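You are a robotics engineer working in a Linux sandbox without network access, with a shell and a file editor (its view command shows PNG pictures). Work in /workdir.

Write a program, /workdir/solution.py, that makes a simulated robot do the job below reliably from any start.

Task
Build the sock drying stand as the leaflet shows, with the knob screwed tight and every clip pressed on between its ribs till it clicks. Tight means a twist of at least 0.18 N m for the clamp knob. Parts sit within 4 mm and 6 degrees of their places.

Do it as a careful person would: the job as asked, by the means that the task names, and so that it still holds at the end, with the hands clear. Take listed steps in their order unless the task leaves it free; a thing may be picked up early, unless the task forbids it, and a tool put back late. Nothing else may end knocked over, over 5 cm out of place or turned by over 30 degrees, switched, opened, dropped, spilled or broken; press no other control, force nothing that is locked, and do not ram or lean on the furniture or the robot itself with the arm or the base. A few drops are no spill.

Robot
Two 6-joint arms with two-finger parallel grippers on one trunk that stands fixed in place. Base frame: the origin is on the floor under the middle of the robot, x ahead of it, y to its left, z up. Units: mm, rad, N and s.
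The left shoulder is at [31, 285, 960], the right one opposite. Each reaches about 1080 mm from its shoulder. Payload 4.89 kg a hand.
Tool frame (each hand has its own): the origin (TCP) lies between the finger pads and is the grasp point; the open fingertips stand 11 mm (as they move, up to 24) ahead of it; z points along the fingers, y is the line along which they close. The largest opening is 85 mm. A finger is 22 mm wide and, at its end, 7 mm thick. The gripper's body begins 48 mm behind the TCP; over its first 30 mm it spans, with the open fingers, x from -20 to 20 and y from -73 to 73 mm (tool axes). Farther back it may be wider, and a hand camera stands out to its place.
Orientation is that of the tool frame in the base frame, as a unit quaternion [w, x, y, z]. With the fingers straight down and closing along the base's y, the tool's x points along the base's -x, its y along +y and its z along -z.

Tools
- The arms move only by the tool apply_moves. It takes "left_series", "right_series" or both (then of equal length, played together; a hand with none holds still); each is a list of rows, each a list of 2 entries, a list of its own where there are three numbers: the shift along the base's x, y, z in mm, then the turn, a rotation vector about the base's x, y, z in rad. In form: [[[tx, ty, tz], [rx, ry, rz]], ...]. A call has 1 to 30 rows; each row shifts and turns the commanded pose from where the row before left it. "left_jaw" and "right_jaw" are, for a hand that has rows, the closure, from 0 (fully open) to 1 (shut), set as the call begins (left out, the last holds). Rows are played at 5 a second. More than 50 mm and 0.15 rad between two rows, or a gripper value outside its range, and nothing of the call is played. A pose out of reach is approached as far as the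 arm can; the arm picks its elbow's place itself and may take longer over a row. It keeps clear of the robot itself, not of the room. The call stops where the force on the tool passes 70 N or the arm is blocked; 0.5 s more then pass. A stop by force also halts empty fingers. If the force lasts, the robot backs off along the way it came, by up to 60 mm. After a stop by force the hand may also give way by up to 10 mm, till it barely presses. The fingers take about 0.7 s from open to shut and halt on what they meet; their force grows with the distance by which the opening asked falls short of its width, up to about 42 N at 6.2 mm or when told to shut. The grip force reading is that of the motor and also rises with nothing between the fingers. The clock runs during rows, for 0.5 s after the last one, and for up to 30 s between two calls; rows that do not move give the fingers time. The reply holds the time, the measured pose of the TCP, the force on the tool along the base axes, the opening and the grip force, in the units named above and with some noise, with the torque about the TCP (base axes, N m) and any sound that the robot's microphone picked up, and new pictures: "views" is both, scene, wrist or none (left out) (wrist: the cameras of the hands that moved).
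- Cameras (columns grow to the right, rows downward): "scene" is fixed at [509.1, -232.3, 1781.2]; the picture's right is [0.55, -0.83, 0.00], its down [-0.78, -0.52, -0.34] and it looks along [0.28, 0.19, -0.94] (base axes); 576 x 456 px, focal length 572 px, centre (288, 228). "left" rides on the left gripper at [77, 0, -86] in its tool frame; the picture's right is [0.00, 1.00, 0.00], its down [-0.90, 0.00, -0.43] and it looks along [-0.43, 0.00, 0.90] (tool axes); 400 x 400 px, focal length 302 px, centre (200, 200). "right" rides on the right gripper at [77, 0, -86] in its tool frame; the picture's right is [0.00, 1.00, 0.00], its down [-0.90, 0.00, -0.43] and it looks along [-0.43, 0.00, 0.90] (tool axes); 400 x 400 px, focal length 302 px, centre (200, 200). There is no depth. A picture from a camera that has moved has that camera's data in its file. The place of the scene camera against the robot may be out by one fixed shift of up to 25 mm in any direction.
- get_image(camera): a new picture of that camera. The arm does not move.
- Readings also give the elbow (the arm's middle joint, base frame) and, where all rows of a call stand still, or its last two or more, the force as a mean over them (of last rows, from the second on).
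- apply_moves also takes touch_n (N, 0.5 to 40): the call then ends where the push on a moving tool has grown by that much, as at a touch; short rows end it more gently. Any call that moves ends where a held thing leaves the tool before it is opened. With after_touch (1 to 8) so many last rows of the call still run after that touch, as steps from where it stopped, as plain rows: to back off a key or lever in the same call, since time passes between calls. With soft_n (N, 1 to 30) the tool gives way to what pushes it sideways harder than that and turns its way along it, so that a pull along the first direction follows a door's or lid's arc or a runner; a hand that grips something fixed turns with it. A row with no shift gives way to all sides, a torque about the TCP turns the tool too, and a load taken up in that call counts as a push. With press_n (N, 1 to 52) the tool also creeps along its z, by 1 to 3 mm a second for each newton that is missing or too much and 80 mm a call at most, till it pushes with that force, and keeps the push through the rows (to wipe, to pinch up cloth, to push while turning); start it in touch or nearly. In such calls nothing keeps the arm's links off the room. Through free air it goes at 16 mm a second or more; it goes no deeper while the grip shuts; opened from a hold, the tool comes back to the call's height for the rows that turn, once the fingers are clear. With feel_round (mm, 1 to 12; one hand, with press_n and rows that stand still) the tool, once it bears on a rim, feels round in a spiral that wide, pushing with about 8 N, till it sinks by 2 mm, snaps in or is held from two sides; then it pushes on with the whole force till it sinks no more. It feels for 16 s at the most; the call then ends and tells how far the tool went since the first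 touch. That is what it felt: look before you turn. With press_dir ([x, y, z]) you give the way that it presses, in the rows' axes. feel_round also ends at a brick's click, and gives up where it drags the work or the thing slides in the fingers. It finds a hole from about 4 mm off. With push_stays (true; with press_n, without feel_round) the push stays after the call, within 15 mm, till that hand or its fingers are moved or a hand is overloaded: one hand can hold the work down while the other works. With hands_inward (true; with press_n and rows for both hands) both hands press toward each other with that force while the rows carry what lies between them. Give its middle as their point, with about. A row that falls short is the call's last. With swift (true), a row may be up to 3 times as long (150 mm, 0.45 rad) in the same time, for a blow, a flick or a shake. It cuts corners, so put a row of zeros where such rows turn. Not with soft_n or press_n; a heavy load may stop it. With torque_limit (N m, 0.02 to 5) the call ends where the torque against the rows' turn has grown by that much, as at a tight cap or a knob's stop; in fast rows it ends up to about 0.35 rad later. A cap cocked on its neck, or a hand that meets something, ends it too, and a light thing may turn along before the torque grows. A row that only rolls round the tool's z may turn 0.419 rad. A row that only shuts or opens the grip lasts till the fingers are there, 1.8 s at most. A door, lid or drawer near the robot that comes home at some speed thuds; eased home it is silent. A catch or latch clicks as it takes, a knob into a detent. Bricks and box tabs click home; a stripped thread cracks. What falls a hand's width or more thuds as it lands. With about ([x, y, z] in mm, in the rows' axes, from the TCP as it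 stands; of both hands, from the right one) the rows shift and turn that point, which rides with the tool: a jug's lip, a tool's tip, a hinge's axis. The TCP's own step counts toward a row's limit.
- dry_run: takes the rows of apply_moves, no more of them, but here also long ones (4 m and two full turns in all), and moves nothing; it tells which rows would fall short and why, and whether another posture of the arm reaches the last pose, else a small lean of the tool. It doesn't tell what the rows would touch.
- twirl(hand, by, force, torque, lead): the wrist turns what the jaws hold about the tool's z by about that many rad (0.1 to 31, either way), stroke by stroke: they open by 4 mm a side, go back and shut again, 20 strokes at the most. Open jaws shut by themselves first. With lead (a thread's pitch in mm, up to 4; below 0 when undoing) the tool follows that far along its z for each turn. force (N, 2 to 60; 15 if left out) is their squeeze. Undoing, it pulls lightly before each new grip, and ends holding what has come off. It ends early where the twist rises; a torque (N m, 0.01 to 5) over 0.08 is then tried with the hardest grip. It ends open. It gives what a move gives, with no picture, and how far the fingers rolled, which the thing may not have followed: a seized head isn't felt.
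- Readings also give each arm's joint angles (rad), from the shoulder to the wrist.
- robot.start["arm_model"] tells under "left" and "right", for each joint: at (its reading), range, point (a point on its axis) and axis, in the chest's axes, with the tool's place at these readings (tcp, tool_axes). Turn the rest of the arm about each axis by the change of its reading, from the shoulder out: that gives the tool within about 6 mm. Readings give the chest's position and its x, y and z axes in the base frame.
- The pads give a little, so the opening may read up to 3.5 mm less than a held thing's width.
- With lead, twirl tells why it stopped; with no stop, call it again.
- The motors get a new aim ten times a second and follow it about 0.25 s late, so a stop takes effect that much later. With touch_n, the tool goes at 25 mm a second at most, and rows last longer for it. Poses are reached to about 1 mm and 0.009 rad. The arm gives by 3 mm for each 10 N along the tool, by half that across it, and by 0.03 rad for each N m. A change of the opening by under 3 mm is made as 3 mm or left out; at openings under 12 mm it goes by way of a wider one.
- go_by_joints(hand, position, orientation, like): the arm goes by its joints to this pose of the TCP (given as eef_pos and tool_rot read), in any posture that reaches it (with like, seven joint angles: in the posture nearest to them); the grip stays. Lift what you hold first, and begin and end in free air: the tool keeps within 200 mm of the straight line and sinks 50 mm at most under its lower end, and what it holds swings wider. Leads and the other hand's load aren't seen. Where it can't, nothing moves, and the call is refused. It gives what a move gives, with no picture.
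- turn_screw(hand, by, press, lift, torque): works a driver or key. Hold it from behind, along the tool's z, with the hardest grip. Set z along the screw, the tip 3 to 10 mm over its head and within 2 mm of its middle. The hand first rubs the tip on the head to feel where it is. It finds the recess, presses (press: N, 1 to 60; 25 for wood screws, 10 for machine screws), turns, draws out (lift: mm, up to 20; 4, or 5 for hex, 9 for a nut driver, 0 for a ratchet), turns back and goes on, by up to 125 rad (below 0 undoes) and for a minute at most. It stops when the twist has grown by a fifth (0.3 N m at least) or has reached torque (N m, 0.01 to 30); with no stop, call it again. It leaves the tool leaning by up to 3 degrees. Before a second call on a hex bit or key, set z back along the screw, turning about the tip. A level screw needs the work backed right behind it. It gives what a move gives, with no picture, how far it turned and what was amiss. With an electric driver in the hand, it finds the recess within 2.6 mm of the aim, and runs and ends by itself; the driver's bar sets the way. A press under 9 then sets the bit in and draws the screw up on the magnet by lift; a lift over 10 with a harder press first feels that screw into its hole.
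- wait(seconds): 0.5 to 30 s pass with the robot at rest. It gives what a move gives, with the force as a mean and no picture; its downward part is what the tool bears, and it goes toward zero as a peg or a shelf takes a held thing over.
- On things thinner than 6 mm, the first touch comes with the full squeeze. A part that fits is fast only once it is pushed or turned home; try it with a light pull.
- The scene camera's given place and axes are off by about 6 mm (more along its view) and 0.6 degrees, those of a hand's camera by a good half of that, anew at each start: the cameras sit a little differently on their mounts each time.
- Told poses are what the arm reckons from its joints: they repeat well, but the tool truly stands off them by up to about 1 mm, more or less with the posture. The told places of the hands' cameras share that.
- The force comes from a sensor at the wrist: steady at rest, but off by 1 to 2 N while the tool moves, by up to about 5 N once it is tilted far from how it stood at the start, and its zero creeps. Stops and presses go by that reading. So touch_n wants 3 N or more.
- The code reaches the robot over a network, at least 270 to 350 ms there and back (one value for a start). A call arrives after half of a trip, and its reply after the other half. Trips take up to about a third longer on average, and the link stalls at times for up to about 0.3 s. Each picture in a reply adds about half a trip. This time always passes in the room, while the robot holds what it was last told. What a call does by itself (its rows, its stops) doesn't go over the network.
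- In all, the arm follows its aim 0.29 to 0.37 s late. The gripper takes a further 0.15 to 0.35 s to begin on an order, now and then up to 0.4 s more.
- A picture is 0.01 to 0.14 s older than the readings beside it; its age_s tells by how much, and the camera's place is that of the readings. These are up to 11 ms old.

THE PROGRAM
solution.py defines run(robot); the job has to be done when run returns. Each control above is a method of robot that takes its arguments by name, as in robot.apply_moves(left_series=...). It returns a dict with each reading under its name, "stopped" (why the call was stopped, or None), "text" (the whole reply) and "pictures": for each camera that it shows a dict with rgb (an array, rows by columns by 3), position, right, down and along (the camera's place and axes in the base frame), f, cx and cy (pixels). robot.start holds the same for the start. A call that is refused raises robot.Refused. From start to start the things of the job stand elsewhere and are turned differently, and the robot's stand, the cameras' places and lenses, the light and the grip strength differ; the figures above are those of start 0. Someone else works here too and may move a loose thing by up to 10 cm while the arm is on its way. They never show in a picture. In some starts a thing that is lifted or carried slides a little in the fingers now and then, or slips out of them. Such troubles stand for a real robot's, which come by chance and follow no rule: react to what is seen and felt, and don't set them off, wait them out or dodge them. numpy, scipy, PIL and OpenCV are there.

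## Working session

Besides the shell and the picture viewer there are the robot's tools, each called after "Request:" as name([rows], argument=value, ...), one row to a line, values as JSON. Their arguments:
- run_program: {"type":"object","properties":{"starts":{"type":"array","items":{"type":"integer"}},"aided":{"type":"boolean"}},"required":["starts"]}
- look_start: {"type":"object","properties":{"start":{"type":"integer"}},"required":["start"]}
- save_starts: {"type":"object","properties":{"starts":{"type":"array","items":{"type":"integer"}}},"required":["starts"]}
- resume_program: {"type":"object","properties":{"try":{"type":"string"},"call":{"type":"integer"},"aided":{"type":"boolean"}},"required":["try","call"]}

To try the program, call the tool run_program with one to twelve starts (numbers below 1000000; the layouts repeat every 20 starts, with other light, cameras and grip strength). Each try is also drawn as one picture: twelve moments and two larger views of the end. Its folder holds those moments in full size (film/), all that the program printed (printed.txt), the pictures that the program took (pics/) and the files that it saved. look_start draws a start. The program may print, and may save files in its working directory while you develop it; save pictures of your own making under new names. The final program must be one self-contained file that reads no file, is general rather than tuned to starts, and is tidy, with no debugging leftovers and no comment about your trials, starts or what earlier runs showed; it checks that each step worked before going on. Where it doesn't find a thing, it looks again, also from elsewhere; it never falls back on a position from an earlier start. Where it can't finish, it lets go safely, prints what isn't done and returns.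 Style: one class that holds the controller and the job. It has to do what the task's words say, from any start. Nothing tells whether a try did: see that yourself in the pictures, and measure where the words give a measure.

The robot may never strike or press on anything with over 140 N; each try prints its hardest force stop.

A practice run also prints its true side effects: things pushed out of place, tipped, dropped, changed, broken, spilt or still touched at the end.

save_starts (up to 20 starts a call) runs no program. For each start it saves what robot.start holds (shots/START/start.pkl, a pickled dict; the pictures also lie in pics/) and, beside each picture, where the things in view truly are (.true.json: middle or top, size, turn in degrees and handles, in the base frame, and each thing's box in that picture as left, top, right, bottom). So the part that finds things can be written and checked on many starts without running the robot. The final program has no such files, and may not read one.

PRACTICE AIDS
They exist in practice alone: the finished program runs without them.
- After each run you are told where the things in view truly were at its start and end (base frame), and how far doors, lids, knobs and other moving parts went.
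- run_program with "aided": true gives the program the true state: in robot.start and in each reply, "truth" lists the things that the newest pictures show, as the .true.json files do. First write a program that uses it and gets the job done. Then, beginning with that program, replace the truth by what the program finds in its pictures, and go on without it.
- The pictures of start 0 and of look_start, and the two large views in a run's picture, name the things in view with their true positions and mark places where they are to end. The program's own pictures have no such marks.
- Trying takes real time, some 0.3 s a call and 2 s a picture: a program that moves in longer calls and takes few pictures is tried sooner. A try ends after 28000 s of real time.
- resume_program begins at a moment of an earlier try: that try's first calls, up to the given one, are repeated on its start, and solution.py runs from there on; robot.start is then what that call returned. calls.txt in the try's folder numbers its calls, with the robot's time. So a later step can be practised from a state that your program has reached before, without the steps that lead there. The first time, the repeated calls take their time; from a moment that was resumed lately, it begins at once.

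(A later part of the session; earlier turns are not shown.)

```bash
cd /workdir && sed -n 1,450p src/d_job.py
```

```text
# ---------------------------------------------------------------------------- the job

FINGERS_DOWN = tool_axes(-Z, Y)
MOST_STEPS, MOST_SETBACKS = 120, 30
TIGHT = 0.25               # the twist (N m) that the knob is given, with a margin over the 0.18 asked for
SWING = 2.8                # how far the wrist rolls to either side in a stroke
NUDGES = [pose(8 * way) for way in drum(1, (0,), 6)]
SLIDES = [pose((x, 0, z)) for x, z in ((0, 6), (5, 4), (-5, 4), (7, 0), (-7, 0))]
SWINGS = [pose((0, 0, z), angle * Y) for z, angle in ((0, 0.2), (0, -0.2), (14, 0), (0, 0.4), (0, -0.4))]


def by_cost(options):
    return sorted(options, key=lambda option: option[0])


def matches(result):
    return result.share > 0.6 and result.weakest > 0.3


def station(arm, kind, at, grasp, things):
    """The poses in free air from which the open hand (back) and the laden one (above) reach a part's place."""
    tool = at @ grasp.pose
    back = way_out(arm, tool, -tool[:3, 2], 48, things + [make_thing(kind, at)], grasp.width + SLACK)
    for direction in () if back is None else (Z, -tool[:3, 2]):
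        above = way_out(arm, tool, direction, 24, things, grasp.width, (kind, inverse(grasp.pose)))
        if above is not None:
            return Record(back=back, above=above)
    return None


def seat_station(arm, kind, at, grasp, things):
    """The same for a seat, which the part enters straight from above."""
    tool, where = at @ grasp.pose, SEATS[kind]
    over = shifted(tool, where.rise * Z)
    above = shifted(over, -where.aside * unit(tool[:3, 0] * (1, 1, 0)))
    joints = solve(arm, straight(tool, over, 15) + [above], SPARE)
    if np.isnan(joints).any() or clearance(body(arm, joints, grasp.width), things).min() < 1:
        return None
    back = way_out(arm, tool, -tool[:3, 2], 48, things + [make_thing(kind, at)], grasp.width + SLACK)
    return None if back is None else Record(back=back, above=above)


class StandBuilder:
    """The controller and the job.  A step that fails raises RuntimeError, and the next one starts afresh."""

    def __init__(self, robot):
        self.robot = robot
        self.arms = [make_arm(robot.start, hand) for hand in HANDS]
        self.things, self.lost = [], []
        self.area = self.site = self.foot = self.busy = None
        self.squared = self.tight = self.inspected = False
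        self.setbacks, self.screwed = 0, 0.0
        self.random = np.random.default_rng(0)
        self.read(robot.start)

    # ------------------------------------------------------------------------ what is known

    def read(self, reply):
        self.reply = reply
        for arm in self.arms:
            w, *xyz = reply[f"{arm.name}_tool_rot"]
            arm.tool = pose(reply[f"{arm.name}_eef_pos"], Rotation.from_quat([*xyz, w]).as_matrix())
            arm.joints = np.delete(reply[f"{arm.name}_joint angles"], 2)
            arm.opening = reply[f"{arm.name}_opening"]
            if arm.part:
                arm.part.pose = arm.tool @ inverse(arm.grasp.pose)

    def other(self, arm):
        return without(self.arms, arm)[0]

    def spheres(self, arm):
        return body(arm, arm.joints, arm.opening)[0]

    def of_kind(self, *kinds):
        return [thing for thing in self.things if thing.kind in kinds]

    def loose(self, *kinds):
        return [thing for thing in self.of_kind(*kinds or SEATS) if not thing.base]

    def built(self, *kinds):
        return [thing for kind in kinds for thing in self.of_kind(kind) if thing.base]

    def borne_by(self, base):
        """A part with all that it bears."""
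        return [base] + [part for thing in self.things if thing.base is base for part in self.borne_by(thing)]

    def displace(self, base, motion):
        for thing in self.borne_by(base):
            thing.pose = motion @ thing.pose

    def lose(self, *things):
        self.things = without(self.things, *things)
        self.lost = without(self.lost, *things) + list(things)

    def doubt(self, point, radius):
        self.lose(*[part for part in self.loose() if distance_to(part, [point])[0] < radius])

    def whim(self):
        """A random cost that grows with the setbacks, so that what has failed is tried another way."""
        return self.random.random() * min(self.setbacks, 4) * 0.5

    # ------------------------------------------------------------------------ moving

    def move(self, arm, tools=(), opening=None, still=1, look=False, **options):
        """Takes a hand through poses, one a row.  Gives its camera's view at the end, if asked to look."""
        tools = [arm.tool, *tools]
        tools = tools[1:] + tools[-1:] * still
        if opening is not None:
            options[f"{arm.name}_jaw"] = float(np.clip(1 - opening / 85, 0, 1))
        while tools:
            batch, tools = tools[:MOST_ROWS], tools[MOST_ROWS:]
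            options[f"{arm.name}_series"] = [[(end - start)[:3, 3].tolist(), turn_between(start, end).round(6).tolist()]
                                             for start, end in zip([arm.tool, *batch], batch)]
            self.read(self.robot.apply_moves(views="wrist" if look and not tools else "none", **options))
            arm.clicked |= any(sound in self.reply["text"] for sound in ("snap", "click"))
            if arm.part and (arm.opening < arm.grasp.width - 5 or "left the tool" in (self.reply["stopped"] or "")):
                part, arm.part = arm.part, None
                self.lose(part)
                raise RuntimeError(f"the {part.kind} slipped out of the hand")
            if self.reply["stopped"]:
                if not options.keys() & {"touch_n", "torque_limit", "press_n"}:
                    raise RuntimeError(self.reply["stopped"])
                break
        return make_view(self.reply["pictures"][arm.name], arm.tool, arm.opening, arm.mount) if look else None

    def feel_along(self, arm, *tools, step=5.0):
        """Goes slowly by straight ways till a touch.  Gives how far short of the last pose it stopped."""
        way = [at for start, end in zip([arm.tool, *tools], tools) for at in straight(start, end, step)]
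        self.move(arm, way, touch_n=4.5)
        return norm((arm.tool - tools[-1])[:3, 3])

    def travel(self, arm, tool, opening=None, lead=None, look=True):
        """Goes through free air to a pose, first straight to lead if that is given."""
        start, end = arm.joints if lead is None else solve(arm, lead), solve(arm, tool)
        load = arm.part and (arm.part.kind, inverse(arm.grasp.pose))
        way = not np.isnan([start, end]).any() and route(
            arm, start, end, without(self.things, arm.part), self.spheres(self.other(arm)),
            arm.opening if opening is None else (arm.opening, opening), load)
        if not way:
            raise RuntimeError("there is no free way for the hand")
        view = self.move(arm, ([] if lead is None else straight(arm.tool, lead, 25)) + way, opening, 2 * look, look)
        if look and rows_needed([arm.tool, tool])[0] > 0.3:
            raise RuntimeError("the hand fell short")
        return view

    def back_off(self, arm):
        """Takes a hand into free air: up if it holds a part, else back along its fingers."""
        load = arm.part and (arm.part.kind, inverse(arm.grasp.pose))
        things, other = without(self.things, arm.part), self.spheres(self.other(arm))
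        here = body(arm, arm.joints, arm.opening, load)
        if clearance(here, things, other, CRUISE)[0] < FREE / 2:
            ways = (Z, -arm.tool[:3, 2])[::1 if load else -1]
            ends = [way_out(arm, arm.tool, way, 24, things, arm.opening, load, other, 0) for way in ways]
            self.feel_along(arm, next((end for end in ends if end is not None), shifted(arm.tool, 60 * ways[0])))

    def park(self, arm):
        rest_pose = pose((520, -450 * arm.mirror[1], 1050), FINGERS_DOWN)
        if norm((arm.tool - rest_pose)[:3, 3]) > 30:
            self.travel(arm, rest_pose, look=False)

    def use(self, arm):
        self.park(self.other(arm))
        self.busy = arm

    # ------------------------------------------------------------------------ looking

    def survey(self):
        """Looks over the table with both hands, finds where their cameras truly sit, and finds the things."""
        views = []
        for arm, stops in zip(self.arms, ((120, 320, 520), (-70, -260, -450))):
            own = [self.travel(arm, pose((768, y, 1076), turn(0.11 * Y) @ FINGERS_DOWN), 85) for y in stops]
            errors = [error for error, share in map(mount_error, own) if share > 0.6]
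            arm.mount = np.median(errors, 0) if errors else arm.mount
            for view in own:
                view.eye += view.gripper.pose[:3, :3] @ arm.mount
            views += own
        self.things = list(filter(None, [find_leaflet(views)]))
        for kind, count in COUNTS.items():
            found = find(views, kind, self.things, count)
            self.things += found
            if kind != "batten":
                self.lost += [make_thing(kind, pose((850, 0, TABLE))) for _ in range(count - len(found))]
        corners = np.vstack([placed(thing.pose, thing.shape.corners) for thing in self.of_kind(*COUNTS)] + [[800, 0, 0]])
        self.area = corners[:, :2].min(0), corners[:, :2].max(0)
        self.foot = next(thing for thing in self.things + self.lost if thing.kind == "foot")
        self.lose(self.foot)    # its socket's heading shows only from nearer by

    def look_at(self, point, distance, arms=None):
        """A view of a point by whichever open hand gets to point at it most easily."""
        options = []
        for arm, tilt, further in itertools.product(arms or self.arms, (0, 0.3, 0.6, 0.9), (0, 80, 160)):
            lean = turn(tilt * unit(np.cross(point - arm.base, Z)))
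            place = point + (distance + further) * lean[:, 2]
            tools = [pose(place, lean @ turn(k * QUARTER / 2 * Z) @ FINGERS_DOWN) for k in range(8)]
            for tool, joints in zip(tools, solve(arm, tools, SPARE)):
                if not np.isnan(joints[0]):
                    cost = (3 * tilt + further / 40 + (arm is not self.busy) + apart(point, arm.base) / 300
                            + np.abs(joints - arm.joints).max() / 2 + 2 * self.whim())
                    options.append((cost, arm, tool, joints))
        for _, arm, tool, joints in by_cost(options):
            if clearance(body(arm, joints, 85), self.things, None, CRUISE)[0] > FREE:
                self.use(arm)
                return self.travel(arm, tool, 85)
        return None

    def search(self):
        """Finds a lost thing: where it was last, and then over the whole table."""
        wanted = min(self.lost, key=lambda thing: list(COUNTS).index(thing.kind))
        if wanted.kind in SEATS and self.found_seated(wanted):
            return
        last, distance = middle_of(wanted), 130 if wanted.kind == "foot" else 210
        sweep = [np.array([x, y, TABLE]) for x in (700, 950) for y in range(-500, 700, 220)]
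        stops = [(np.append(last[:2], TABLE + 12), distance)]
        stops += [(point, 280) for point in sorted(sweep, key=lambda point: apart(point, last))]
        closer_looks = 4
        while stops:
            point, far = stops.pop(0)
            view = self.look_at(point, far)
            if not view:
                continue
            self.lose(*[part for part in self.loose() if self.shows_gone(view, part)])
            for thing in sorted(self.lost, key=lambda thing: thing is not wanted):
                for found in find([view], thing.kind, self.things, 1, point):
                    if apart(middle_of(found), point) < 80 and (far == distance or thing.kind != "foot"):
                        self.restore(thing, found.pose)
                    elif thing is wanted and closer_looks:
                        closer_looks -= 1
                        stops.insert(0, (middle_of(found), distance))
            if len(without(self.lost, wanted)) == len(self.lost):
                return
        self.setbacks += MOST_SETBACKS // 3
        raise RuntimeError(f"the {wanted.kind} is nowhere to be seen")

    def found_seated(self, part):
        """Whether a part that was lost close to a free seat turns out to sit in it."""
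        seats = [(norm((option.pose - part.pose)[:3, 3]), option) for option in self.free_seats(part.kind)
                 if option.base.base or option.base is self.foot]
        for way, option in by_cost(seats)[:1]:
            view = way < 70 and self.look_at(placed(option.pose, part.shape.middle), 170)
            if view and self.see_stand(view):
                seated = make_thing(part.kind, option.base.pose @ option.place)
                if matches(result := self.fit_seated(view, seated)) and result.count > 40:
                    self.restore(part, seated.pose)
                    part.base = option.base
                    return True
        return False

    def restore(self, thing, at):
        if thing is self.foot:    # it looks alike in four turns, and what it bears goes with it
            at = at @ pose(rotation=round((heading_of(thing.pose) - heading_of(at)) / QUARTER) * QUARTER * Z)
            self.squared = False
        self.displace(thing, at @ inverse(thing.pose))
        self.lost = without(self.lost, thing)
        self.things.append(thing)

    def refit(self, view, thing, spread, frame=None, starts=(), hiding=()):
        """Fits a thing, with all that it bears, to a view, and moves it there if it matches."""
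        group = self.borne_by(thing)
        result = best_fit(view, group, [view.gripper, *hiding, *without(self.things, *group)], spread, frame, starts)
        if matches(result):
            self.displace(thing, result.motion)
        return result

    def see_lying(self, view, part, spread=ON_TABLE):
        """Makes sure that a part lies where it is thought to, and learns just where."""
        if not matches(self.refit(view, part, spread, starts=NUDGES)):
            self.lose(part)
            raise RuntimeError(f"the {part.kind} is not where it was")

    def shows_gone(self, view, thing):
        """Whether a view shows that a thing is not where it is thought to be."""
        result = fit(view, [thing], [view.gripper, *without(self.things, thing)], SEEN_BEFORE)
        return result.count > 40 and result.share < 0.3

    def see_socket(self, arm):
        """Learns where the foot's socket is for this hand; the held pole will hide it."""
        socket = placed(self.foot.pose, 44 * Z)
        view = self.look_at(socket, 70, [arm])
        if view:
            self.see_lying(view, self.foot, SQUARED)
        if apart(socket, self.foot.pose[:3, 3]) > 7:
            self.squared = False
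            raise RuntimeError("the foot has moved")

    def see_held(self, view, arm, suspect=False):
        """Learns how a part sits between the fingers.  Unless that is suspected, a slide has to show clearly."""
        part, pads = arm.part, arm.tool @ pose((fingertip(arm.opening) - 8) * Z)
        others = [view.gripper, *without(self.things, part)]
        result = fit(view, [part], others, AS_GRASPED, pads)
        for spread, starts in ((SLID, SLIDES), (SWUNG, SWINGS)):
            if suspect or spread is SLID or not matches(result):
                rival = best_fit(view, [part], others, spread, pads, starts)
                if rival.share > max(result.share + (0.02 if suspect else 0.1), 0.75 * (spread is SWUNG)):
                    result = rival
        if matches(result):
            part.pose = result.motion @ part.pose
            arm.grasp.pose = inverse(part.pose) @ arm.tool

    def see_stand(self, view):
        """Learns how the stand's parts lean and turn in their play.  Tells whether it is there at all."""
        built = self.built(*PLAY)
        if not built:
            return not self.shows_gone(view, self.foot)
        shares = []
        for part in built:
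            height, play = PLAY[part.kind]
            if self.tight and part.kind != "pole":
                play = (*play[:3], 1e-3, 1e-3, play[5])
            elif len(built) == 1:    # a bare pole hardly shows its heading
                play = (*play[:5], 0.008)
            shares.append(self.refit(view, part, play, part.pose @ pose(height * Z)).share)
        return max(shares) > 0.5

    def fit_seated(self, view, part):
        spread = (1, 1, 1, 0.01, 0.02, 0.4 if part.kind == "knob" else 0.02)
        return fit(view, [part], [view.gripper, *without(self.things, part)], spread, part.pose)

    def shows_seated(self, view, part):
        """Whether a view shows a part in its seat, or at least nothing else where it would show."""
        result = self.fit_seated(view, part)
        return result.share > 0.55 or result.count < 20

    # ------------------------------------------------------------------------ planning

    def picks(self, part, at, arms=None):
        """The (cost, arm, grasp, joints) of a part's grasps that are in reach."""
        support = support_under(placed(at, part.shape.middle), without(self.things, part))
        options = list(grasps(part.kind, at, TABLE + (SUPPORTS[support.kind] if support else 0)))
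        return [(grasp.cost + 0.7 * (arm is not self.busy) + 0.15 * np.abs(joints - arm.joints).max()
                 + 4 * ramp(joints[2], 0.45, 0.1) + self.whim(), arm, grasp, joints)
                for arm in arms or self.arms if options
                for grasp, joints in zip(options, solve(arm, [at @ grasp.pose for grasp in options], STRETCHED))
                if not np.isnan(joints[0])]

    def free_seats(self, kind):
        """The seats that a kind has yet to fill; those that balance the stand cost less."""
        centre = self.foot.pose[:3, 3]
        taken = [part.pose[:3, 3] for part in self.built(kind)]
        seats = [Record(base=base, place=place, pose=seat_pose(kind, base, place))
                 for base in self.of_kind(SEATS[kind].base) for place in SEATS[kind].poses]
        for option in seats:
            offset = option.pose[:3, 3] - centre
            option.cost = apart(offset, sum(centre - point for point in taken)) / max(apart(offset, 0), 20)
        return [option for option in seats if all(apart(option.pose[:3, 3], point) > 12 for point in taken)]

    def seatings(self, seats, arm, grasp, start):
        """The (cost, seat) of those seats that a grasp brings into reach."""
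        tools = np.array([option.pose @ grasp.pose for option in seats])
        return [(option.cost + 2 * (1 + tool[2, 2]) + 0.3 * np.abs(joints - start).max() + self.whim(), option)
                for option, tool, joints in zip(seats, tools, solve(arm, tools, SPARE)) if not np.isnan(joints[0])]

    def plan_direct(self, part, at):
        """One grasp that takes a part from a pose into a seat."""
        seats, things, blocked = self.free_seats(part.kind), without(self.things, part), []
        options = [(cost + more, arm, grasp, option) for cost, arm, grasp, joints in self.picks(part, at) if grasp.final
                   for more, option in self.seatings(seats, arm, grasp, joints)]
        for cost, arm, grasp, option in by_cost(options):
            if (arm.name, id(grasp)) in blocked:
                continue
            if not station(arm, part.kind, at, grasp, things):
                blocked.append((arm.name, id(grasp)))
            elif seat_station(arm, part.kind, option.pose, grasp, things):
                return Record(cost=cost, part=part, arm=arm, grasp=grasp, meeting=None, seat=option)
        return None

    def plan_handover(self, part, at):
        """A grasp, and a place in the air where the other hand takes the part over to seat it."""
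        kind, seats, things = part.kind, self.free_seats(part.kind), without(self.things, part)
        places = box((740, 810), range(-300, 301, 100), (870, 960, 1070))
        costs = (places[:, 2] - 870) / 150 + apart(places, at[:3, 3]) / 400 + ramp(apart(places, self.site[:3, 3]), 200, 100)
        takes = [(grasp.cost, taker, grasp, option) for taker in self.arms for grasp in grasps(kind, np.eye(4), -np.inf)
                 if grasp.final for option in itertools.islice(
                     (option for _, option in by_cost(self.seatings(seats, taker, grasp, taker.joints))
                      if seat_station(taker, kind, option.pose, grasp, things)), 1)]
        pairs = [(cost + more, giver, grasp, taker, take, option) for cost, giver, grasp, _ in self.picks(part, at)
                 for more, taker, take, option in takes if taker is not giver]
        for cost, giver, grasp, taker, take, option in by_cost(pairs):
            meetings = self.meetings(kind, giver, grasp, taker, take, places, costs, things)
            if hands_fit(grasp, take) and station(giver, kind, at, grasp, things):
                for meeting in meetings:
                    return Record(cost=cost, part=part, arm=giver, grasp=grasp, meeting=meeting, take=take, seat=option)
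        return None

    @staticmethod
    def meetings(kind, giver, grasp, taker, take, places, costs, things):
        """Free poses of a part at which the two hands hold it from above, each from its own side."""
        first, second = grasp.pose[:3, 2], take.pose[:3, 2]
        upright = tool_axes(-Z, giver.mirror[1] * Y) @ tool_axes(unit(first + second), unit(first - second)).T
        headings = (0, 0.35, -0.35, 0.7, -0.7)
        poses = np.array([pose(place - rotation @ SHAPES[kind].middle, rotation) for heading in headings
                          for rotation in [turn(heading * Z) @ upright] for place in places])
        giving, taking = solve(giver, poses @ grasp.pose, 2 * SPARE), solve(taker, poses @ take.pose, 2 * SPARE)
        costs = np.add.outer(np.abs(headings), costs).ravel() + 0 * (giving + taking)[:, 0]
        for k in np.argsort(costs)[:min(60, np.isfinite(costs).sum())]:
            held = things + [make_thing(kind, poses[k])]
            givers, takers = body(giver, giving[k], grasp.width), body(taker, taking[k], take.width)
            if clearance(np.hstack([givers, takers]), things, None, CRUISE)[0] > 2 * FREE and all(
                    way_out(arm, tool, -tool[:3, 2], 48, held, width + SLACK, None, other[0]) is not None
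                    for arm, tool, width, other in ((giver, poses[k] @ grasp.pose, grasp.width, takers),
                                                    (taker, poses[k] @ take.pose, take.width, givers))):
                yield poses[k]

    def free_spots(self, part):
        """The (cost, point) of roomy places among the parts, near this one and in easy reach."""
        low, high = self.area
        points = box(np.arange(low[0] + 40, high[0] - 40, 15), np.arange(low[1] + 30, high[1] - 30, 15), (TABLE + 8,))
        room = np.min([distance_to(thing, points) for thing in without(self.things, part)] + [self.off_track(points)], 0)
        reach = np.min([apart(points, arm.base) for arm in self.arms], 0)
        costs = (3 * ramp(room, part.shape.radius + 50, 20) + ramp(reach, 760, 1060) * 5 + ramp(points[:, 0], low[0] + 90, low[0])
                 + apart(points, middle_of(part)) / 400 + 6 * ramp(apart(points, self.site[:3, 3]), 250, 150))
        costs[room < 25] = np.inf
        spots = []
        while len(spots) < 24 and costs.min() < np.inf:
            spots.append((costs.min() + self.whim(), points[costs.argmin()] * (1, 1, 0)))
            costs[apart(points, spots[-1][1]) < 40] = np.inf
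        return spots

    def plan_set_down(self, part, picks, suits=None):
        """One of these grasps, and a place on the table for the part that suits what is to follow."""
        kind, things = part.kind, without(self.things, part)
        future = things + finished_stand(self.site)
        targets = [(cost + 3 * rank, shifted(pose(rotation=k * 30 * DEGREE * Z) @ way.poses[0], point))
                   for cost, point in self.free_spots(part) for rank, way in SET_DOWN[kind] for k in range(12)]
        poses = np.array([at for _, at in targets]).reshape(-1, 4, 4)
        options = []
        for cost, arm, grasp, start in picks:
            tools = poses @ grasp.pose
            costs = ([more for more, _ in targets] + 3 * (1 + tools[:, 2, 2])
                     + 0.3 * np.abs(solve(arm, tools, SPARE) - start).max(1))
            usable = np.nonzero(np.isfinite(costs) & (tools[:, 2, 2] < -0.45))[0]
            if len(usable) and (arm.part or station(arm, kind, part.pose, grasp, things)):
                options += [(cost + costs[k], arm, grasp, k) for k in usable]
        refused = set()
        for cost, arm, grasp, k in by_cost(options)[:1500]:
            at = poses[k]
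            corners = placed(at, part.shape.corners)[:, :2]
            if k in refused or (corners < self.area[0]).any() or (corners > self.area[1]).any():
                continue
            points = placed(at, part_points(kind))
            if min([distance_to(thing, points).min() for thing in things] + [self.off_track(points).min()]) < 10:
                refused.add(k)
            elif station(arm, kind, at, grasp, future):
                if not suits or suits(part, at):
                    return Record(cost=cost, part=part, arm=arm, grasp=grasp, meeting=None, seat=None, spot=at)
                refused.add(k)
        return None

    def plan_rake(self, part):
```

```bash
cd /workdir && sed -n 451,900p src/d_job.py
```

```text
        """A way to draw a part that no grasp gets at to where one may."""
        things = without(self.things, part)
        options = [(hook.cost + apart(middle_of(part), arm.base) / 50 - length / 50 + self.whim(), arm, hook, length)
                   for arm in self.arms for hook in hooks(part, arm.base) for length in (45, 75, 110)]
        for cost, arm, hook, length in by_cost(options):
            tool, shifts = part.pose @ hook.pose, np.linspace(0, length * hook.pull, 8)
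            joints = solve(arm, [shifted(tool, shift) for shift in shifts], STRETCHED)
            points = (hook.points + shifts[1:, None]).reshape(-1, 3)
            if (np.isfinite(joints).all() and points[:, 0].min() > self.area[0][0]
                    and clearance(body(arm, joints, 0), things).min() > 2
                    and all(distance_to(thing, points).min() > -1 for thing in things)):
                back = way_out(arm, tool, -tool[:3, 2], 48, self.things, 0)
                if back is not None:
                    return Record(cost=cost, part=part, arm=arm, hook=hook, back=back, shift=shifts[-1])
        return None

    def plan(self, kind):
        """The next move towards seating a part of this kind, by the simplest means that there is."""
        def one_step_left(part, at):
            return self.plan_direct(part, at) or (kind == "arm" and self.plan_handover(part, at))

        parts = self.loose(kind)
        neighbours = [thing for thing in without(self.loose(), *parts)
                      if any(distance_to(thing, [middle_of(part)])[0] < 110 for part in parts)]
        means = ((parts, lambda part: self.plan_direct(part, part.pose)),
                 (parts * (kind == "arm"), lambda part: self.plan_handover(part, part.pose)),
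                 (parts, lambda part: self.plan_set_down(part, self.picks(part, part.pose), one_step_left)),
                 (parts * (kind != "arm"), lambda part: self.plan_handover(part, part.pose)),
                 (parts, lambda part: self.plan_set_down(part, self.picks(part, part.pose))),
                 ([part for part in parts if not self.picks(part, part.pose)], self.plan_rake),
                 (neighbours, lambda part: self.plan_set_down(part, self.picks(part, part.pose))),
                 (parts, self.plan_rake))
        for candidates, planner in means:
            plans = list(filter(None, map(planner, candidates)))
            if plans:
                return min(plans, key=lambda plan: plan.cost)
        self.lose(*parts)
        raise RuntimeError(f"no hand can get at the {kind}")

    def off_track(self, points, site=None):
        """How far points lie from the track along which the foot has yet to slide."""
        start, end = self.foot.pose[:3, 3], (self.site if site is None else site)[:3, 3]
        return np.min([apart(points, point) for point in np.linspace(start, end, 12)], 0) - 85

    def choose_site(self):
        """Picks a place for the stand that both hands reach all round, with the fewest parts to clear away."""
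        foot = self.foot.pose
        outlines = [(thing.kind in SEATS, placed(thing.pose, part_points(thing.kind)))
                    for thing in without(self.things, self.foot)]
        options = []
        for point in box(np.arange(0, 101, 15) + max(self.area[0][0] + 75, 715), np.arange(-90, 61, 15), (TABLE,)):
            cost = max(apart(point, arm.base) - 810 + 30 * arm.mirror[1] for arm in self.arms) / 20
            for movable, points in outlines:
                track = self.off_track(points, pose(point)).min()
                cost += (max(track < 12, ramp(apart(points.mean(0), point), 210, 130)) if movable else 20 * (track < 15))
            options.append((cost, point))
        _, point = by_cost(options)[0]
        turned = (SITE_HEADING - heading_of(foot) + QUARTER / 2) % QUARTER - QUARTER / 2
        self.site = pose(point, (heading_of(foot) + turned) * Z)

    def out_of_the_way(self, part, at):
        """Whether a part in this pose is off the foot's track, and can be taken from beside the stand."""
        if self.off_track(placed(at, part_points(part.kind))).min() < 10:
            return False
        fixed = finished_stand(self.site) + self.of_kind("leaflet", "batten")
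        return (part.kind in ("pole", "hub") or apart(placed(at, part.shape.middle), self.site[:3, 3]) > 260
                or any(station(arm, part.kind, at, grasp, fixed)
                       for _, arm, grasp, _ in by_cost(self.picks(part, at)) if grasp.cost < 2.5))

    # ------------------------------------------------------------------------ handling

    def take(self, arm, part, grasp):
        """From a pose behind it, closes the fingers on a part."""
        tool, start = part.pose @ grasp.pose, arm.tool
        behind = shifted(tool, -tool[:3, 2] * norm((tool - start)[:3, 3]))
        if np.isnan(solve(arm, [behind, tool])).any():
            raise RuntimeError(f"the {part.kind} lies out of reach")
        if self.feel_along(arm, behind, tool) < 3:
            self.move(arm, opening=0)
            if -3.5 < arm.opening - grasp.width < (7 if part is self.foot else 2.5):
                offset = (inverse(tool) @ arm.tool)[:3, 3] * (1, 0, 1)
                arm.part, arm.grasp = part, Record(pose=grasp.pose @ pose(offset), width=grasp.width, balked=False)
                return
            self.move(arm, opening=grasp.width + SLACK)
        self.move(arm, straight(arm.tool, behind, 25))
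        if not self.other(arm).part:
            self.doubt(tool[:3, 3], 45)
            self.lose(part)
        raise RuntimeError(f"the fingers did not get the {part.kind}")

    def release(self, arm):
        """Lets go and draws back along the fingers.  Gives the view from there."""
        opening, arm.part = arm.grasp.width + SLACK, None
        direction = -arm.tool[:3, 2]
        back = way_out(arm, arm.tool, direction, 48, self.things, opening, None, self.spheres(self.other(arm)), 0)
        way = straight(arm.tool, shifted(arm.tool, 60 * direction) if back is None else back, 20)
        self.move(arm, opening=opening)
        return self.move(arm, way, still=2, look=True)

    def carry_out(self, plan):
        """Picks a part up, hands it over if need be, and seats it or sets it down."""
        arm, part = plan.arm, plan.part
        if part.kind == "pole" and plan.seat:
            self.see_socket(arm if plan.meeting is None else self.other(arm))
        stops = station(arm, part.kind, part.pose, plan.grasp, without(self.things, part))
        if not stops:
            raise RuntimeError(f"the way to the {part.kind} is barred")
        self.use(arm)
        before = part.pose
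        self.see_lying(self.travel(arm, stops.back, plan.grasp.width + SLACK), part)
        if rows_needed([before, part.pose])[0] > 0.2:
            stops = station(arm, part.kind, part.pose, plan.grasp, without(self.things, part))
            if not stops:
                return
        self.take(arm, part, plan.grasp)
        lead = stops.above
        if plan.meeting is not None:
            arm, lead = self.hand_over(arm, plan, lead), None
        if plan.seat:
            self.seat_part(arm, plan.seat, lead)
        else:
            self.set_down(arm, plan.spot, lead)

    def rake(self, plan):
        arm, part = plan.arm, plan.part
        self.use(arm)
        self.see_lying(self.travel(arm, plan.back, 0), part)
        tool = part.pose @ plan.hook.pose
        if np.isnan(solve(arm, tool)).any():
            raise RuntimeError(f"the {part.kind} lies out of reach")
        self.feel_along(arm, shifted(tool, 40 * unit(Z - tool[:3, 2])), tool)
        self.feel_along(arm, shifted(arm.tool, plan.shift))
        self.displace(part, pose((arm.tool - tool)[:3, 3] * (0.7, 0.7, 0)))
        self.lose(part)
        self.move(arm, straight(arm.tool, shifted(arm.tool, 60 * Z), 20))

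    def hand_over(self, giver, plan, lead):
        """Passes a part to the other hand, and gives that hand."""
        part, taker = giver.part, self.other(giver)
        self.see_held(self.travel(giver, plan.meeting @ giver.grasp.pose, lead=lead), giver)
        tool, opening = part.pose @ plan.take.pose, plan.take.width + SLACK
        back = way_out(taker, tool, -tool[:3, 2], 48, self.things, opening, None, self.spheres(giver), 0)
        if back is None:
            raise RuntimeError("the hands cannot meet")
        view = self.travel(taker, back, opening)
        if giver.opening < giver.grasp.width - 5:
            giver.part = None
            self.lose(part)
            raise RuntimeError(f"the {part.kind} slipped out of the hand")
        self.refit(view, part, OFFERED, part.pose, hiding=[Record(shape=gripper_shape(round(giver.opening)), pose=giver.tool)])
        giver.grasp.pose = inverse(part.pose) @ giver.tool
        self.take(taker, part, plan.take)
        self.release(giver)
        self.use(taker)
        return taker

    def set_down(self, arm, at, lead=None):
        part = arm.part
        stops = station(arm, part.kind, at, arm.grasp, without(self.things, part))
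        above = stops.above if stops else shifted(at @ arm.grasp.pose, 70 * Z)
        self.see_held(self.travel(arm, above, lead=lead), arm)
        tool = at @ arm.grasp.pose
        short = self.feel_along(arm, shifted(tool, (above - tool)[:3, 3] * Z), shifted(tool, -3 * Z))
        if short > 12 and not arm.grasp.balked:
            arm.grasp.balked = True
            self.move(arm, straight(arm.tool, above, 25))
            self.lose(*[thing for thing in without(self.loose(), part) if distance_to(thing, [at[:3, 3]])[0] < 80])
            raise RuntimeError(f"something lies where the {part.kind} was to go")
        view = self.release(arm)
        part.pose = at
        self.see_lying(view, part)

    def seat_part(self, arm, option, lead):
        """Puts the held part into its seat, lets go, and looks whether it sits there."""
        part, where = arm.part, SEATS[arm.part.kind]
        for again in (False, True):
            at = seat_pose(part.kind, option.base, option.place)
            stops = seat_station(arm, part.kind, at, arm.grasp, without(self.things, part))
            if not stops:
                raise RuntimeError(f"the {part.kind} sits askew in the hand")
            view = self.travel(arm, stops.above, lead=lead)
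            self.see_held(view, arm, again)
            if not self.see_stand(view):
                self.lose(self.foot)
                raise RuntimeError("the stand is not where it was")
            tool, arm.clicked = seat_pose(part.kind, option.base, option.place) @ arm.grasp.pose, False
            if self.push_home(arm, tool) and (part.kind not in CLIPS or self.click_on(arm, tool)):
                break
            lead = shifted(arm.tool, ((tool - arm.tool)[2, 3] + where.entry + 14) * Z)
            if self.feel_along(arm, lead) > 14:    # it is held fast, so it may be home after all
                break
        else:
            self.squared = False
            raise RuntimeError(f"the {part.kind} does not go into its seat")
        view = self.release(arm)
        part.pose, part.base = option.base.pose @ option.place, option.base
        self.see_stand(view)
        if not (arm.clicked and part.kind in CLIPS or self.shows_seated(view, part)):
            part.base = None
            self.lose(part)
            raise RuntimeError(f"the {part.kind} did not stay in its seat")

    def push_home(self, arm, tool):
        """Lowers the held part into its seat.  Tells whether it went all the way.

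        Each time that it meets the rim instead, it is tried where the seat then most likely is.
        """
        kind, where, start = arm.part.kind, SEATS[arm.part.kind], (tool @ inverse(arm.grasp.pose))[:3, 3]
        offsets, odds = search_odds(tool, (0.1, 2) if kind in CLIPS else (1.7, 1.1))
        allowed, rim, spot = 3.5 if kind == "knob" else 7, where.rim, tool
        self.move(arm, straight(arm.tool, shifted(tool, (where.entry + 6) * Z), 15), still=2)
        self.feel_along(arm, shifted(tool, (rim + 2) * Z), step=4)
        rows = []
        for _ in range(int(14 / where.window ** 2) + 2):
            height = (arm.tool - tool)[2, 3]
            if rows or height > rim + 4:
                window = where.window if height < where.rim + 10 else 2.5
                odds *= 1 - 0.8 * np.exp(-(apart(offsets, arm.part.pose[:3, 3] - start) / window) ** 2)
                spot = shifted(tool, offsets[cv2.GaussianBlur(odds.reshape(49, 49), (0, 0), 2.8 * window).argmax()])
                rim = max(rim, height) if height < where.rim + 10 else rim
                height = max(rim, height) + 4
                rows = [shifted(arm.tool, (height - (arm.tool - tool)[2, 3]) * Z), shifted(spot, height * Z)]
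            rows += [shifted(spot, z * Z) for z in (*np.arange(height, height - 8, -1.5), *np.arange(height - 9, -7, -3))]
            self.move(arm, rows, touch_n=4.5)
            if (arm.tool - tool)[2, 3] < rim - 4:
                if (arm.tool - tool)[2, 3] > allowed + rim - where.rim and kind not in CLIPS:
                    self.press(arm, 12)
                    self.move(arm)
                return (arm.tool - tool)[2, 3] < allowed + rim - where.rim or kind in CLIPS
        return False

    def press(self, arm, force):
        if not arm.clicked:
            self.move(arm, still=3, press_n=force, press_dir=[0, 0, -1])

    def click_on(self, arm, tool):
        """Presses the held clip on.  Without a click it may stand on a rib; the slot is where it sinks deepest."""
        def step_to(nudge):
            self.move(arm, [shifted(arm.tool, 4 * Z)])
            if not arm.clicked:
                self.move(arm, [shifted(arm.tool, (origin + nudge * along - arm.tool[:3, 3]) * (1, 1, 0))])

        origin, along, heights = arm.tool[:3, 3], unit(np.cross(tool[:3, 1], Z)), {}
        for nudge in (0, 1.8, -1.8, 3.6, -3.6):
            if nudge:
                step_to(nudge)
            self.press(arm, 18)
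            heights[nudge] = arm.tool[2, 3]
            if arm.clicked or max(heights.values()) - min(heights.values()) > 1.3:
                break
        deepest = min(heights, key=lambda nudge: heights[nudge] + 0.1 * abs(nudge))
        if not arm.clicked and deepest != nudge:
            step_to(deepest)
        for force in (27, 36):
            self.press(arm, force)
        if not arm.clicked:
            self.move(arm, [shifted(arm.tool, 4 * Z)])
        return arm.clicked

    def slide_foot(self):
        """Draws the foot by its socket to the stand's site, and works it square between the fingers."""
        foot = self.foot
        things = without(self.things, foot)
        for _, arm, grasp, _ in by_cost(self.picks(foot, foot.pose)):
            start, end = foot.pose @ grasp.pose, self.site @ grasp.pose
            joints, opening = solve(arm, straight(start, end, 20), SPARE), grasp.width + SLACK
            back = way_out(arm, start, -start[:3, 2], 72, self.things, opening)
            if back is not None and np.isfinite(joints).all() and clearance(body(arm, joints, opening), things).min() > 5:
                break
        else:
            raise RuntimeError("no hand can slide the foot")
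        self.use(arm)
        self.see_lying(self.travel(arm, back, opening), foot)
        self.take(arm, foot, grasp)
        end = self.site @ arm.grasp.pose
        self.move(arm, straight(arm.tool, end, 14))
        for _ in range(3):
            self.move(arm, [end @ pose(y * Y) for y in (5, 10, 10, 3, -3, -10, -10, -5, 0)], still=2)
            if arm.opening < grasp.width + 0.4:
                break
        self.squared = arm.opening < grasp.width + 0.9 or self.setbacks > 3
        view = self.release(arm)
        foot.pose = pose(foot.pose[:3, 3] * (1, 1, 0) + TABLE * Z, heading_of(foot.pose) * Z)
        if not self.squared:
            raise RuntimeError("the foot sits askew in the hand")
        self.see_lying(view, foot, SQUARED)

    def tighten(self):
        """Screws the knob down stroke by stroke, till it resists with the twist that is wanted."""
        knob = self.of_kind("knob")[0]
        arm = min(self.arms, key=lambda arm: apart(arm.base, knob.pose[:3, 3]) - 30 * (arm is self.busy))
        grasp = next(grasp for grasp in grasps("knob", np.eye(4), -np.inf) if grasp.final)
        tools = [pose(knob.pose[:3, 3] + 4.5 * Z, k * QUARTER * Z) @ grasp.pose for k in range(4)]
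        tool, joints = min(zip(tools, solve(arm, tools)), key=lambda pair: np.nan_to_num(abs(pair[1][5]), nan=9))
        tool, opening = tool @ pose(rotation=(-SWING - arm.mirror[1] * joints[5]) * Z), grasp.width + SLACK
        self.use(arm)
        self.travel(arm, shifted(tool, 45 * Z), opening, look=False)
        if self.feel_along(arm, tool) > 3:
            raise RuntimeError("the fingers do not get round the knob")
        for _ in range(10):
            idle = self.reply[f"{arm.name}_wrist_torque"][2]
            self.move(arm, opening=0)
            if abs(arm.opening - grasp.width) > 6:
                break
            sink = -Z * min(PITCH * SWING / np.pi, (inverse(knob.base.pose) @ knob.pose)[2, 3] - 216)
            tool, knob.pose = shifted(tool, sink), shifted(knob.pose, sink)
            self.tight = self.stroke(arm, tool, idle)
            if self.tight:
                break
            self.move(arm, opening=opening)
            self.roll(arm, tool, -2 * SWING, ROW_ROLL)
        arm.grasp = grasp
        view = self.release(arm)
        if not self.tight:
            raise RuntimeError("the knob does not get tight")
        self.square_up(knob)
        self.see_stand(view)

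    def roll(self, arm, tool, by, step, **options):
        """Rolls the wrist, at most to the end of a stroke that began at tool.  Gives how far it went."""
        start = arm.mirror[1] * arm.joints[5]
        end = np.clip(start + by, -SWING, SWING)
        angles = np.linspace(start, end, int(abs(end - start) / step + 0.999) + 1) + SWING
        self.move(arm, [tool @ pose(rotation=angle * Z) for angle in angles], **options)
        return arm.mirror[1] * arm.joints[5] - start

    def stroke(self, arm, tool, idle):
        """Turns the gripped knob by one stroke.  Tells whether it then holds the twist, with the hand at rest."""
        twist, small_steps = 0.0, 0
        for _ in range(25):
            if arm.mirror[1] * arm.joints[5] > SWING - 0.1:
                break
            free_run, before = 2 * np.pi * THREAD / PITCH - 3.5 - self.screwed, twist
            if small_steps > 0 or twist > 0.1:
                self.screwed += self.roll(arm, tool, 0.13, 0.13, still=2)
            elif free_run > 0.3:
                self.screwed += self.roll(arm, tool, free_run, ROW_ROLL, torque_limit=TIGHT)
            else:
                self.screwed += self.roll(arm, tool, 3.2, 0.12, torque_limit=0.15)
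            twist = self.reply[f"{arm.name}_wrist_torque"][2] - idle
            if (small_steps > 0 or before > 0.1) and self.screwed > 25 and (twist > TIGHT or 0.21 < twist < before + 0.02):
                return True
            small_steps = 3 if self.reply["stopped"] else small_steps - 1
        return False

    def square_up(self, knob):
        """The tight knob has pressed the hub and the arms level."""
        for part in self.built(*PLAY):
            height = PLAY[part.kind][0]
            level = pose(placed(part.pose, height * Z) - height * Z, heading_of(part.pose) * Z)
            self.displace(part, level @ inverse(part.pose))
        knob.pose = knob.base.pose @ pose(216 * Z)

    def inspect(self):
        """Looks the finished stand over from above; a clip that is gone has to be found again."""
        view = self.look_at(middle_of(self.of_kind("hub")[0]), 250)
        if view and self.see_stand(view):
            for clip in self.of_kind(*CLIPS):
                if not self.shows_seated(view, clip):
                    clip.base = None
                    self.lose(clip)
        self.inspected = not self.lost

    # ------------------------------------------------------------------------ the course of the job

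    def step(self):
        """Does the next thing that is due.  Tells whether there was any."""
        holder = next((arm for arm in self.arms if arm.part), None)
        due = [kind for kind in SEATS if self.loose(kind)]
        if self.area is None:
            self.survey()
        elif holder:
            self.put_away(holder)
        elif self.lost:
            self.search()
        elif self.site is None:
            self.choose_site()
        elif "pole" in due and self.clear_site():
            pass
        elif not self.tight and set(due) <= set(CLIPS):
            self.tighten()
        elif due:
            plan = self.plan(due[0])
            (self.rake if hasattr(plan, "hook") else self.carry_out)(plan)
        elif not self.inspected:
            self.inspect()
        else:
            return False
        return True

    def clear_site(self):
        """Moves one part out of the way, or else the foot to its site.  Tells whether there was need."""
        parts = [part for part in self.loose() if not self.out_of_the_way(part, part.pose)]
        plans = [self.plan_set_down(part, self.picks(part, part.pose), self.out_of_the_way) for part in parts]
        if any(plans):
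            self.carry_out(min(filter(None, plans), key=lambda plan: plan.cost))
            return True
        if not self.squared or apart(self.foot.pose[:3, 3], self.site[:3, 3]) > 10:
            self.slide_foot()
            return True
        return False

    def put_away(self, arm):
        """Frees a hand of the part that a setback has left in it."""
        plan = arm.part is not self.foot and self.plan_set_down(arm.part, [(0, arm, arm.grasp, arm.joints)])
        if plan:
            self.use(arm)
            self.set_down(arm, plan.spot)
            self.lose(plan.part)    # it may have been mistaken, so it is looked at afresh
        else:
            self.let_go(arm)

    def let_go(self, arm):
        """Lowers a held part till something bears it, and opens the hand."""
        part = arm.part
        self.feel_along(arm, shifted(arm.tool, (TABLE - 3 - placed(part.pose, part.shape.corners)[:, 2].min()) * Z))
        self.release(arm)
        self.lose(part)

    def attempt(self, action, *arguments):
        """Gives an action's result, or counts a setback and gives True."""
        try:
            return action(*arguments)
        except Exception as trouble:
            print(f"Setback: {trouble}.")
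            self.setbacks += 1
            return True

    def build(self):
        for _ in range(MOST_STEPS):
            setbacks = self.setbacks
            if not self.attempt(self.step) or self.setbacks >= MOST_SETBACKS:
                break
            for arm in self.arms * (self.setbacks > setbacks):
                self.attempt(self.back_off, arm)
        for arm in self.arms:
            if arm.part:
                self.attempt(self.let_go, arm)
            self.attempt(self.back_off, arm)
            self.attempt(self.park, arm)
        undone = [f"{missing} x {kind}" for kind in SEATS
                  if (missing := COUNTS[kind] - len(self.built(kind)))]
        undone += ["the knob is not tight"] * (not self.tight)
        print("Not done: " + ", ".join(undone) + "." if undone else "The stand is built.")


def run(robot):
    StandBuilder(robot).build()
```

```bash
cd /workdir && ls; ls tries 2>/dev/null | tail -30; cat my/lg.py | head -40; cat my/footer.py; cat tmp/clips.py | head -40
```

```text
__pycache__
build.sh
my
pics
runs
shots
solution.py
src
start0
tmp
"""lg.py START [from to] [-c]: compact log; -c hides the calls that did nothing special"""
import sys,re,glob
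a=[x for x in sys.argv[1:] if not x.startswith('-')]
d=a[0] if '/' in a[0] else sorted(glob.glob(f'/workdir/runs/*_start{a[0]}'))[-1]
lo,hi=(int(a[1]),int(a[2])) if len(a)>2 else (0,10**9)
n=0
for l in open(d+'/log.txt'):
    l=l.rstrip()
    m=re.match(r'\s+#(\d+) ',l)
    if m: n=int(m.group(1))
    if not lo<=n<=hi: continue
    if m:
        if '-c' in sys.argv and not re.search('press_n|torque_limit|heard|TOUCH|touch:|left the|block|STOP',l): continue
        if '-x' in sys.argv: continue
        l=re.sub(r'(The )?(left|right)?[^|]*joints allow a turn[^|]*','',l) if '|' in l and 0 else l
        l=re.sub(r' cpu[\d.]+','',l); l=l.replace("'views': 'wrist'","V").replace("'left_jaw'","j").replace("'right_jaw'","j").replace("'touch_n'","T").replace("'press_dir': [0, 0, -1]","dn").replace("'","").replace(', ',',')
        head,_,tail=l.partition(' g')
        g,_,tail=tail.partition(' ')
        parts=[p.strip() for p in tail.split('|')]
        parts=[re.sub(r'(?i)(the )?\w*\W*\w*.?s? joints allow a turn.*','',p)[:70] for p in parts]
        l=head.strip()+' g'+g+' '+' | '.join(p for p in parts if p)
        l='  '+l
    print(l[:230].replace(', ',','))


# ============================== development logger (not part of the final program)
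import builtins, pickle, time, traceback, sys
import os
_LOG = None
TMAX = 1600
def log(*a):
    builtins.print(*a, file=_LOG, flush=True)
def _pz(at):
    return f"{at[:3,3].round(1).tolist()} hd{np.degrees(heading_of(at)):.1f} up{at[2,:3].round(2).tolist()}"
class _Wrap:
    def __init__(s, robot):
        s.r, s.start, s.Refused, s.n, s.replies, s.t = robot, robot.start, robot.Refused, 0, [], 0
        s.cpu = time.process_time(); s.pics = 0; s.truth = None
    def __getattr__(s, name):
        def call(**k):
            cpu = time.process_time() - s.cpu
            if s.t > TMAX or os.path.exists('/workdir/STOP'): raise KeyboardInterrupt('dev stop')
            r = getattr(s.r, name)(**k); s.n += 1
            h = 'left' if 'left_series' in k else 'right'
            opts = {a: (round(b, 2) if isinstance(b, float) else b) for a, b in k.items() if 'series' not in a and b != 'none'}
            extra = [l for l in r['text'].split('\n') if l and not l.startswith(('left_', 'right_', 'chest', 'time_s', 'stopped'))]
            log(f"    #{s.n} t{r['time_s']:.1f} cpu{cpu:.1f} {h[0]} n{len(k.get(h+'_series',()))} {opts} p{r[h+'_eef_pos']} F{r[h+'_contact_force']} Tz{r[h+'_wrist_torque'][2]} o{r[h+'_opening']} g{r[h+'_grasp_force']} {(r['stopped'] or '')[:90]} {' | '.join(e[:160] for e in extra)}")
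            s.t = r['time_s']
            keep = dict(r); keep['args'] = k; keep['n'] = s.n
            keep['pictures'] = {c: {**p, 'rgb': cv2.imencode('.png', np.asarray(p['rgb'], np.uint8))[1]} for c, p in (r.get('pictures') or {}).items()}
            if r.get('pictures'):
                s.truth = r.get('truth')
                keep['belief'] = [(t.kind, t.pose.copy(), bool(t.base)) for t in s.job.things]
                keep['mounts'] = {a.name: a.mount for a in s.job.arms}
            pickle.dump(keep, s.file); s.file.flush()
            s.cpu = time.process_time()
            return r
        return call
    def versus(s, thing):
        T = s.truth
        T = T['things'] if isinstance(T, dict) else T
        name = dict(hub='hub', arm='stand arm').get(thing.kind, thing.kind)
        mid = middle_of(thing) if thing.kind != 'arm' else placed(thing.pose, (62, 0, -1.5))
        c = [t for t in T or [] if name in t['name']]
        if not c: return ''
        t = min(c, key=lambda t: norm(mid - t['centre']))
        return f"err{(mid - t['centre']).round(1).tolist()} yaw{np.degrees(np.arctan2(thing.pose[1,0], thing.pose[0,0])):.0f}/{t['yaw']} tilt{np.degrees(np.arccos(np.clip(thing.pose[2,2],-1,1))):.0f}/{t['tilt']}"
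def _fmt(x):
    if isinstance(x, Record):
        if hasattr(x, 'kind'): return f"{x.kind}@{x.pose[:3,3].round().tolist()}"
        if hasattr(x, 'share'): return f"fit(n{x.count} s{x.share:.2f} w{x.weakest:.2f})"
        if hasattr(x, 'mirror'): return x.name
        if hasattr(x, 'hook'): return f"{_fmt(x.part)} {x.arm.name} dir{(x.part.pose@x.hook.pose)[:3,2].round(2).tolist()} shift{x.shift.round().tolist()} n{len(x.hook.points)}"
        if hasattr(x, 'meeting'):
            tool = x.part.pose @ x.grasp.pose
            return (f"plan({_fmt(x.part)} up{x.part.pose[2,:3].round(1).tolist()} {x.arm.name} w{x.grasp.width} dir{tool[:3,2].round(2).tolist()} cost{x.cost:.1f}"
                    + (f" HANDOVER@{x.meeting[:3,3].round().tolist()}" if x.meeting is not None else '')
                    + (f" seat@{x.seat.pose[:3,3].round().tolist()})" if x.seat else f" SETDOWN@{_pz(x.spot)})"))
        return '.'
    if isinstance(x, np.ndarray): return _pz(x) if x.shape == (4, 4) else str(x.round().tolist())
    return str(x)[:40]
def _trace(name, before=True):
    inner = getattr(StandBuilder, name)
    def outer(self, *a, **k):
        if before: log(f"{name} {' '.join(_fmt(x) for x in a if not isinstance(x,(list,tuple)))}")
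        r = inner(self, *a, **k)
        if not before:
            th = [x.part if hasattr(x, 'mirror') else x for x in a if isinstance(x, Record) and (hasattr(x, 'kind') or getattr(x, 'part', None))]
            log(f"  {name} {' '.join(_fmt(x) for x in th)} -> {_fmt(r)} {self.robot.versus(th[0]) if th else ''}")
        return r
    setattr(StandBuilder, name, outer)
for _n in 'survey search carry_out hand_over set_down seat_part slide_foot tighten inspect put_away let_go take rake'.split():
    _trace(_n)
for _n in 'refit see_held fit_seated restore push_home click_on stroke found_seated'.split():
    _trace(_n, False)
_fit = fit
def run(robot, folder='.'):
    global _LOG, print
    _LOG = open(folder + '/log.txt', 'w')
    w = _Wrap(robot); w.file = open(folder + '/replies.pkl', 'wb')
    pickle.dump({k: v for k, v in robot.start.items() if k != 'pictures'}, w.file)
    said = []
    def print(*a):
        if sys.exc_info()[0] not in (None, RuntimeError): log(traceback.format_exc()); a = (*a, 'BUG', traceback.format_exc()[-250:])
        log('!!', *a); said.append(f"{w.t:.0f}s " + ' '.join(map(str, a)))
    w.job = job = StandBuilder(w)
    try:
        job.build()
    except BaseException:
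        log(traceback.format_exc()); said.append('CRASH ' + traceback.format_exc()[-300:])
    log('END', w.t, 'site', job.site is not None and _pz(job.site))
    for t in job.things: log('  ', t.kind, _pz(t.pose), bool(t.base))
    builtins.print(f"{len(said)-1} setbacks;", said[-1], 'calls', w.n, 'cpu', round(time.process_time()))
    return job, said
import pickle,glob,re,sys,numpy as np
from scipy.spatial.transform import Rotation as R
def load(d):
    f=open(d+'/replies.pkl','rb'); out=[pickle.load(f)]
    while 1:
        try: out.append(pickle.load(f))
        except EOFError: return out
first=True
for s in sys.argv[1:]:
    d=sorted(glob.glob(f'runs/*_start{s}'))[-1]; rs=load(d)
    L=open(d+'/log.txt').read().split('\n')
    for i,l in enumerate(L):
        m=re.match(r'\s+push_home (blue|yellow)@.*-> (\w+)',l)
        if not m: continue
        n=int(re.match(r'\s+#(\d+)',L[i-1]).group(1))
        k=n
        while not rs[k].get('pictures'): k-=1
        h='left' if 'left_series' in rs[k]['args'] else 'right'
        T=rs[k]['truth']; T=T['things'] if isinstance(T,dict) else T
        if first: print([t for t in T if 'arm' in t['name']][0]); first=False
        p0=np.array(rs[k][h+'_eef_pos']); p1=np.array(rs[k+2][h+'_eef_pos'])
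        clip=min([t for t in T if m.group(1) in t['name']],key=lambda t:np.linalg.norm(t['centre']-p0))
        c=np.array(clip['centre'])+p1-p0
        arms=[t for t in T if 'stand arm' in t['name']]
        if not arms: print(s,n,'no arm'); continue
        def loc(t):
            a=np.radians(t['yaw']); u=np.array([np.cos(a),np.sin(a),0]); v=np.array([-u[1],u[0],0]); w=c-t['centre']
            return w@u+62-(52 if m.group(1)=='blue' else 108), w@v, w[2]
        arm=min(arms,key=lambda t:np.hypot(*loc(t)[:2]))
        a=loc(arm)
        w,x,y,z=rs[k][h+'_tool_rot']; tz=R.from_quat([x,y,z,w]).as_matrix()[:,2]
        zs=' '.join(f"{rs[j][h+'_eef_pos'][2]-p1[2]:.1f}/{rs[j][h+'_contact_force'][2]:.0f}" for j in range(k+3,n+1))
        print(s,n,m.group(1)[0],h[0],m.group(2)[0],f"along{a[0]:5.1f} across{a[1]:5.1f} dz{a[2]:5.1f} dyaw{(clip['yaw']-arm['yaw']+90)%180-90:3.0f} ctilt{clip['tilt']} atilt{arm['tilt']} ayaw{arm['yaw']:4.0f} az{arm['centre'][2]:.1f} tooltilt{np.degrees(np.arccos(-tz[2])):3.0f} g{rs[k][h+'_grasp_force']:.0f}",zs)
```

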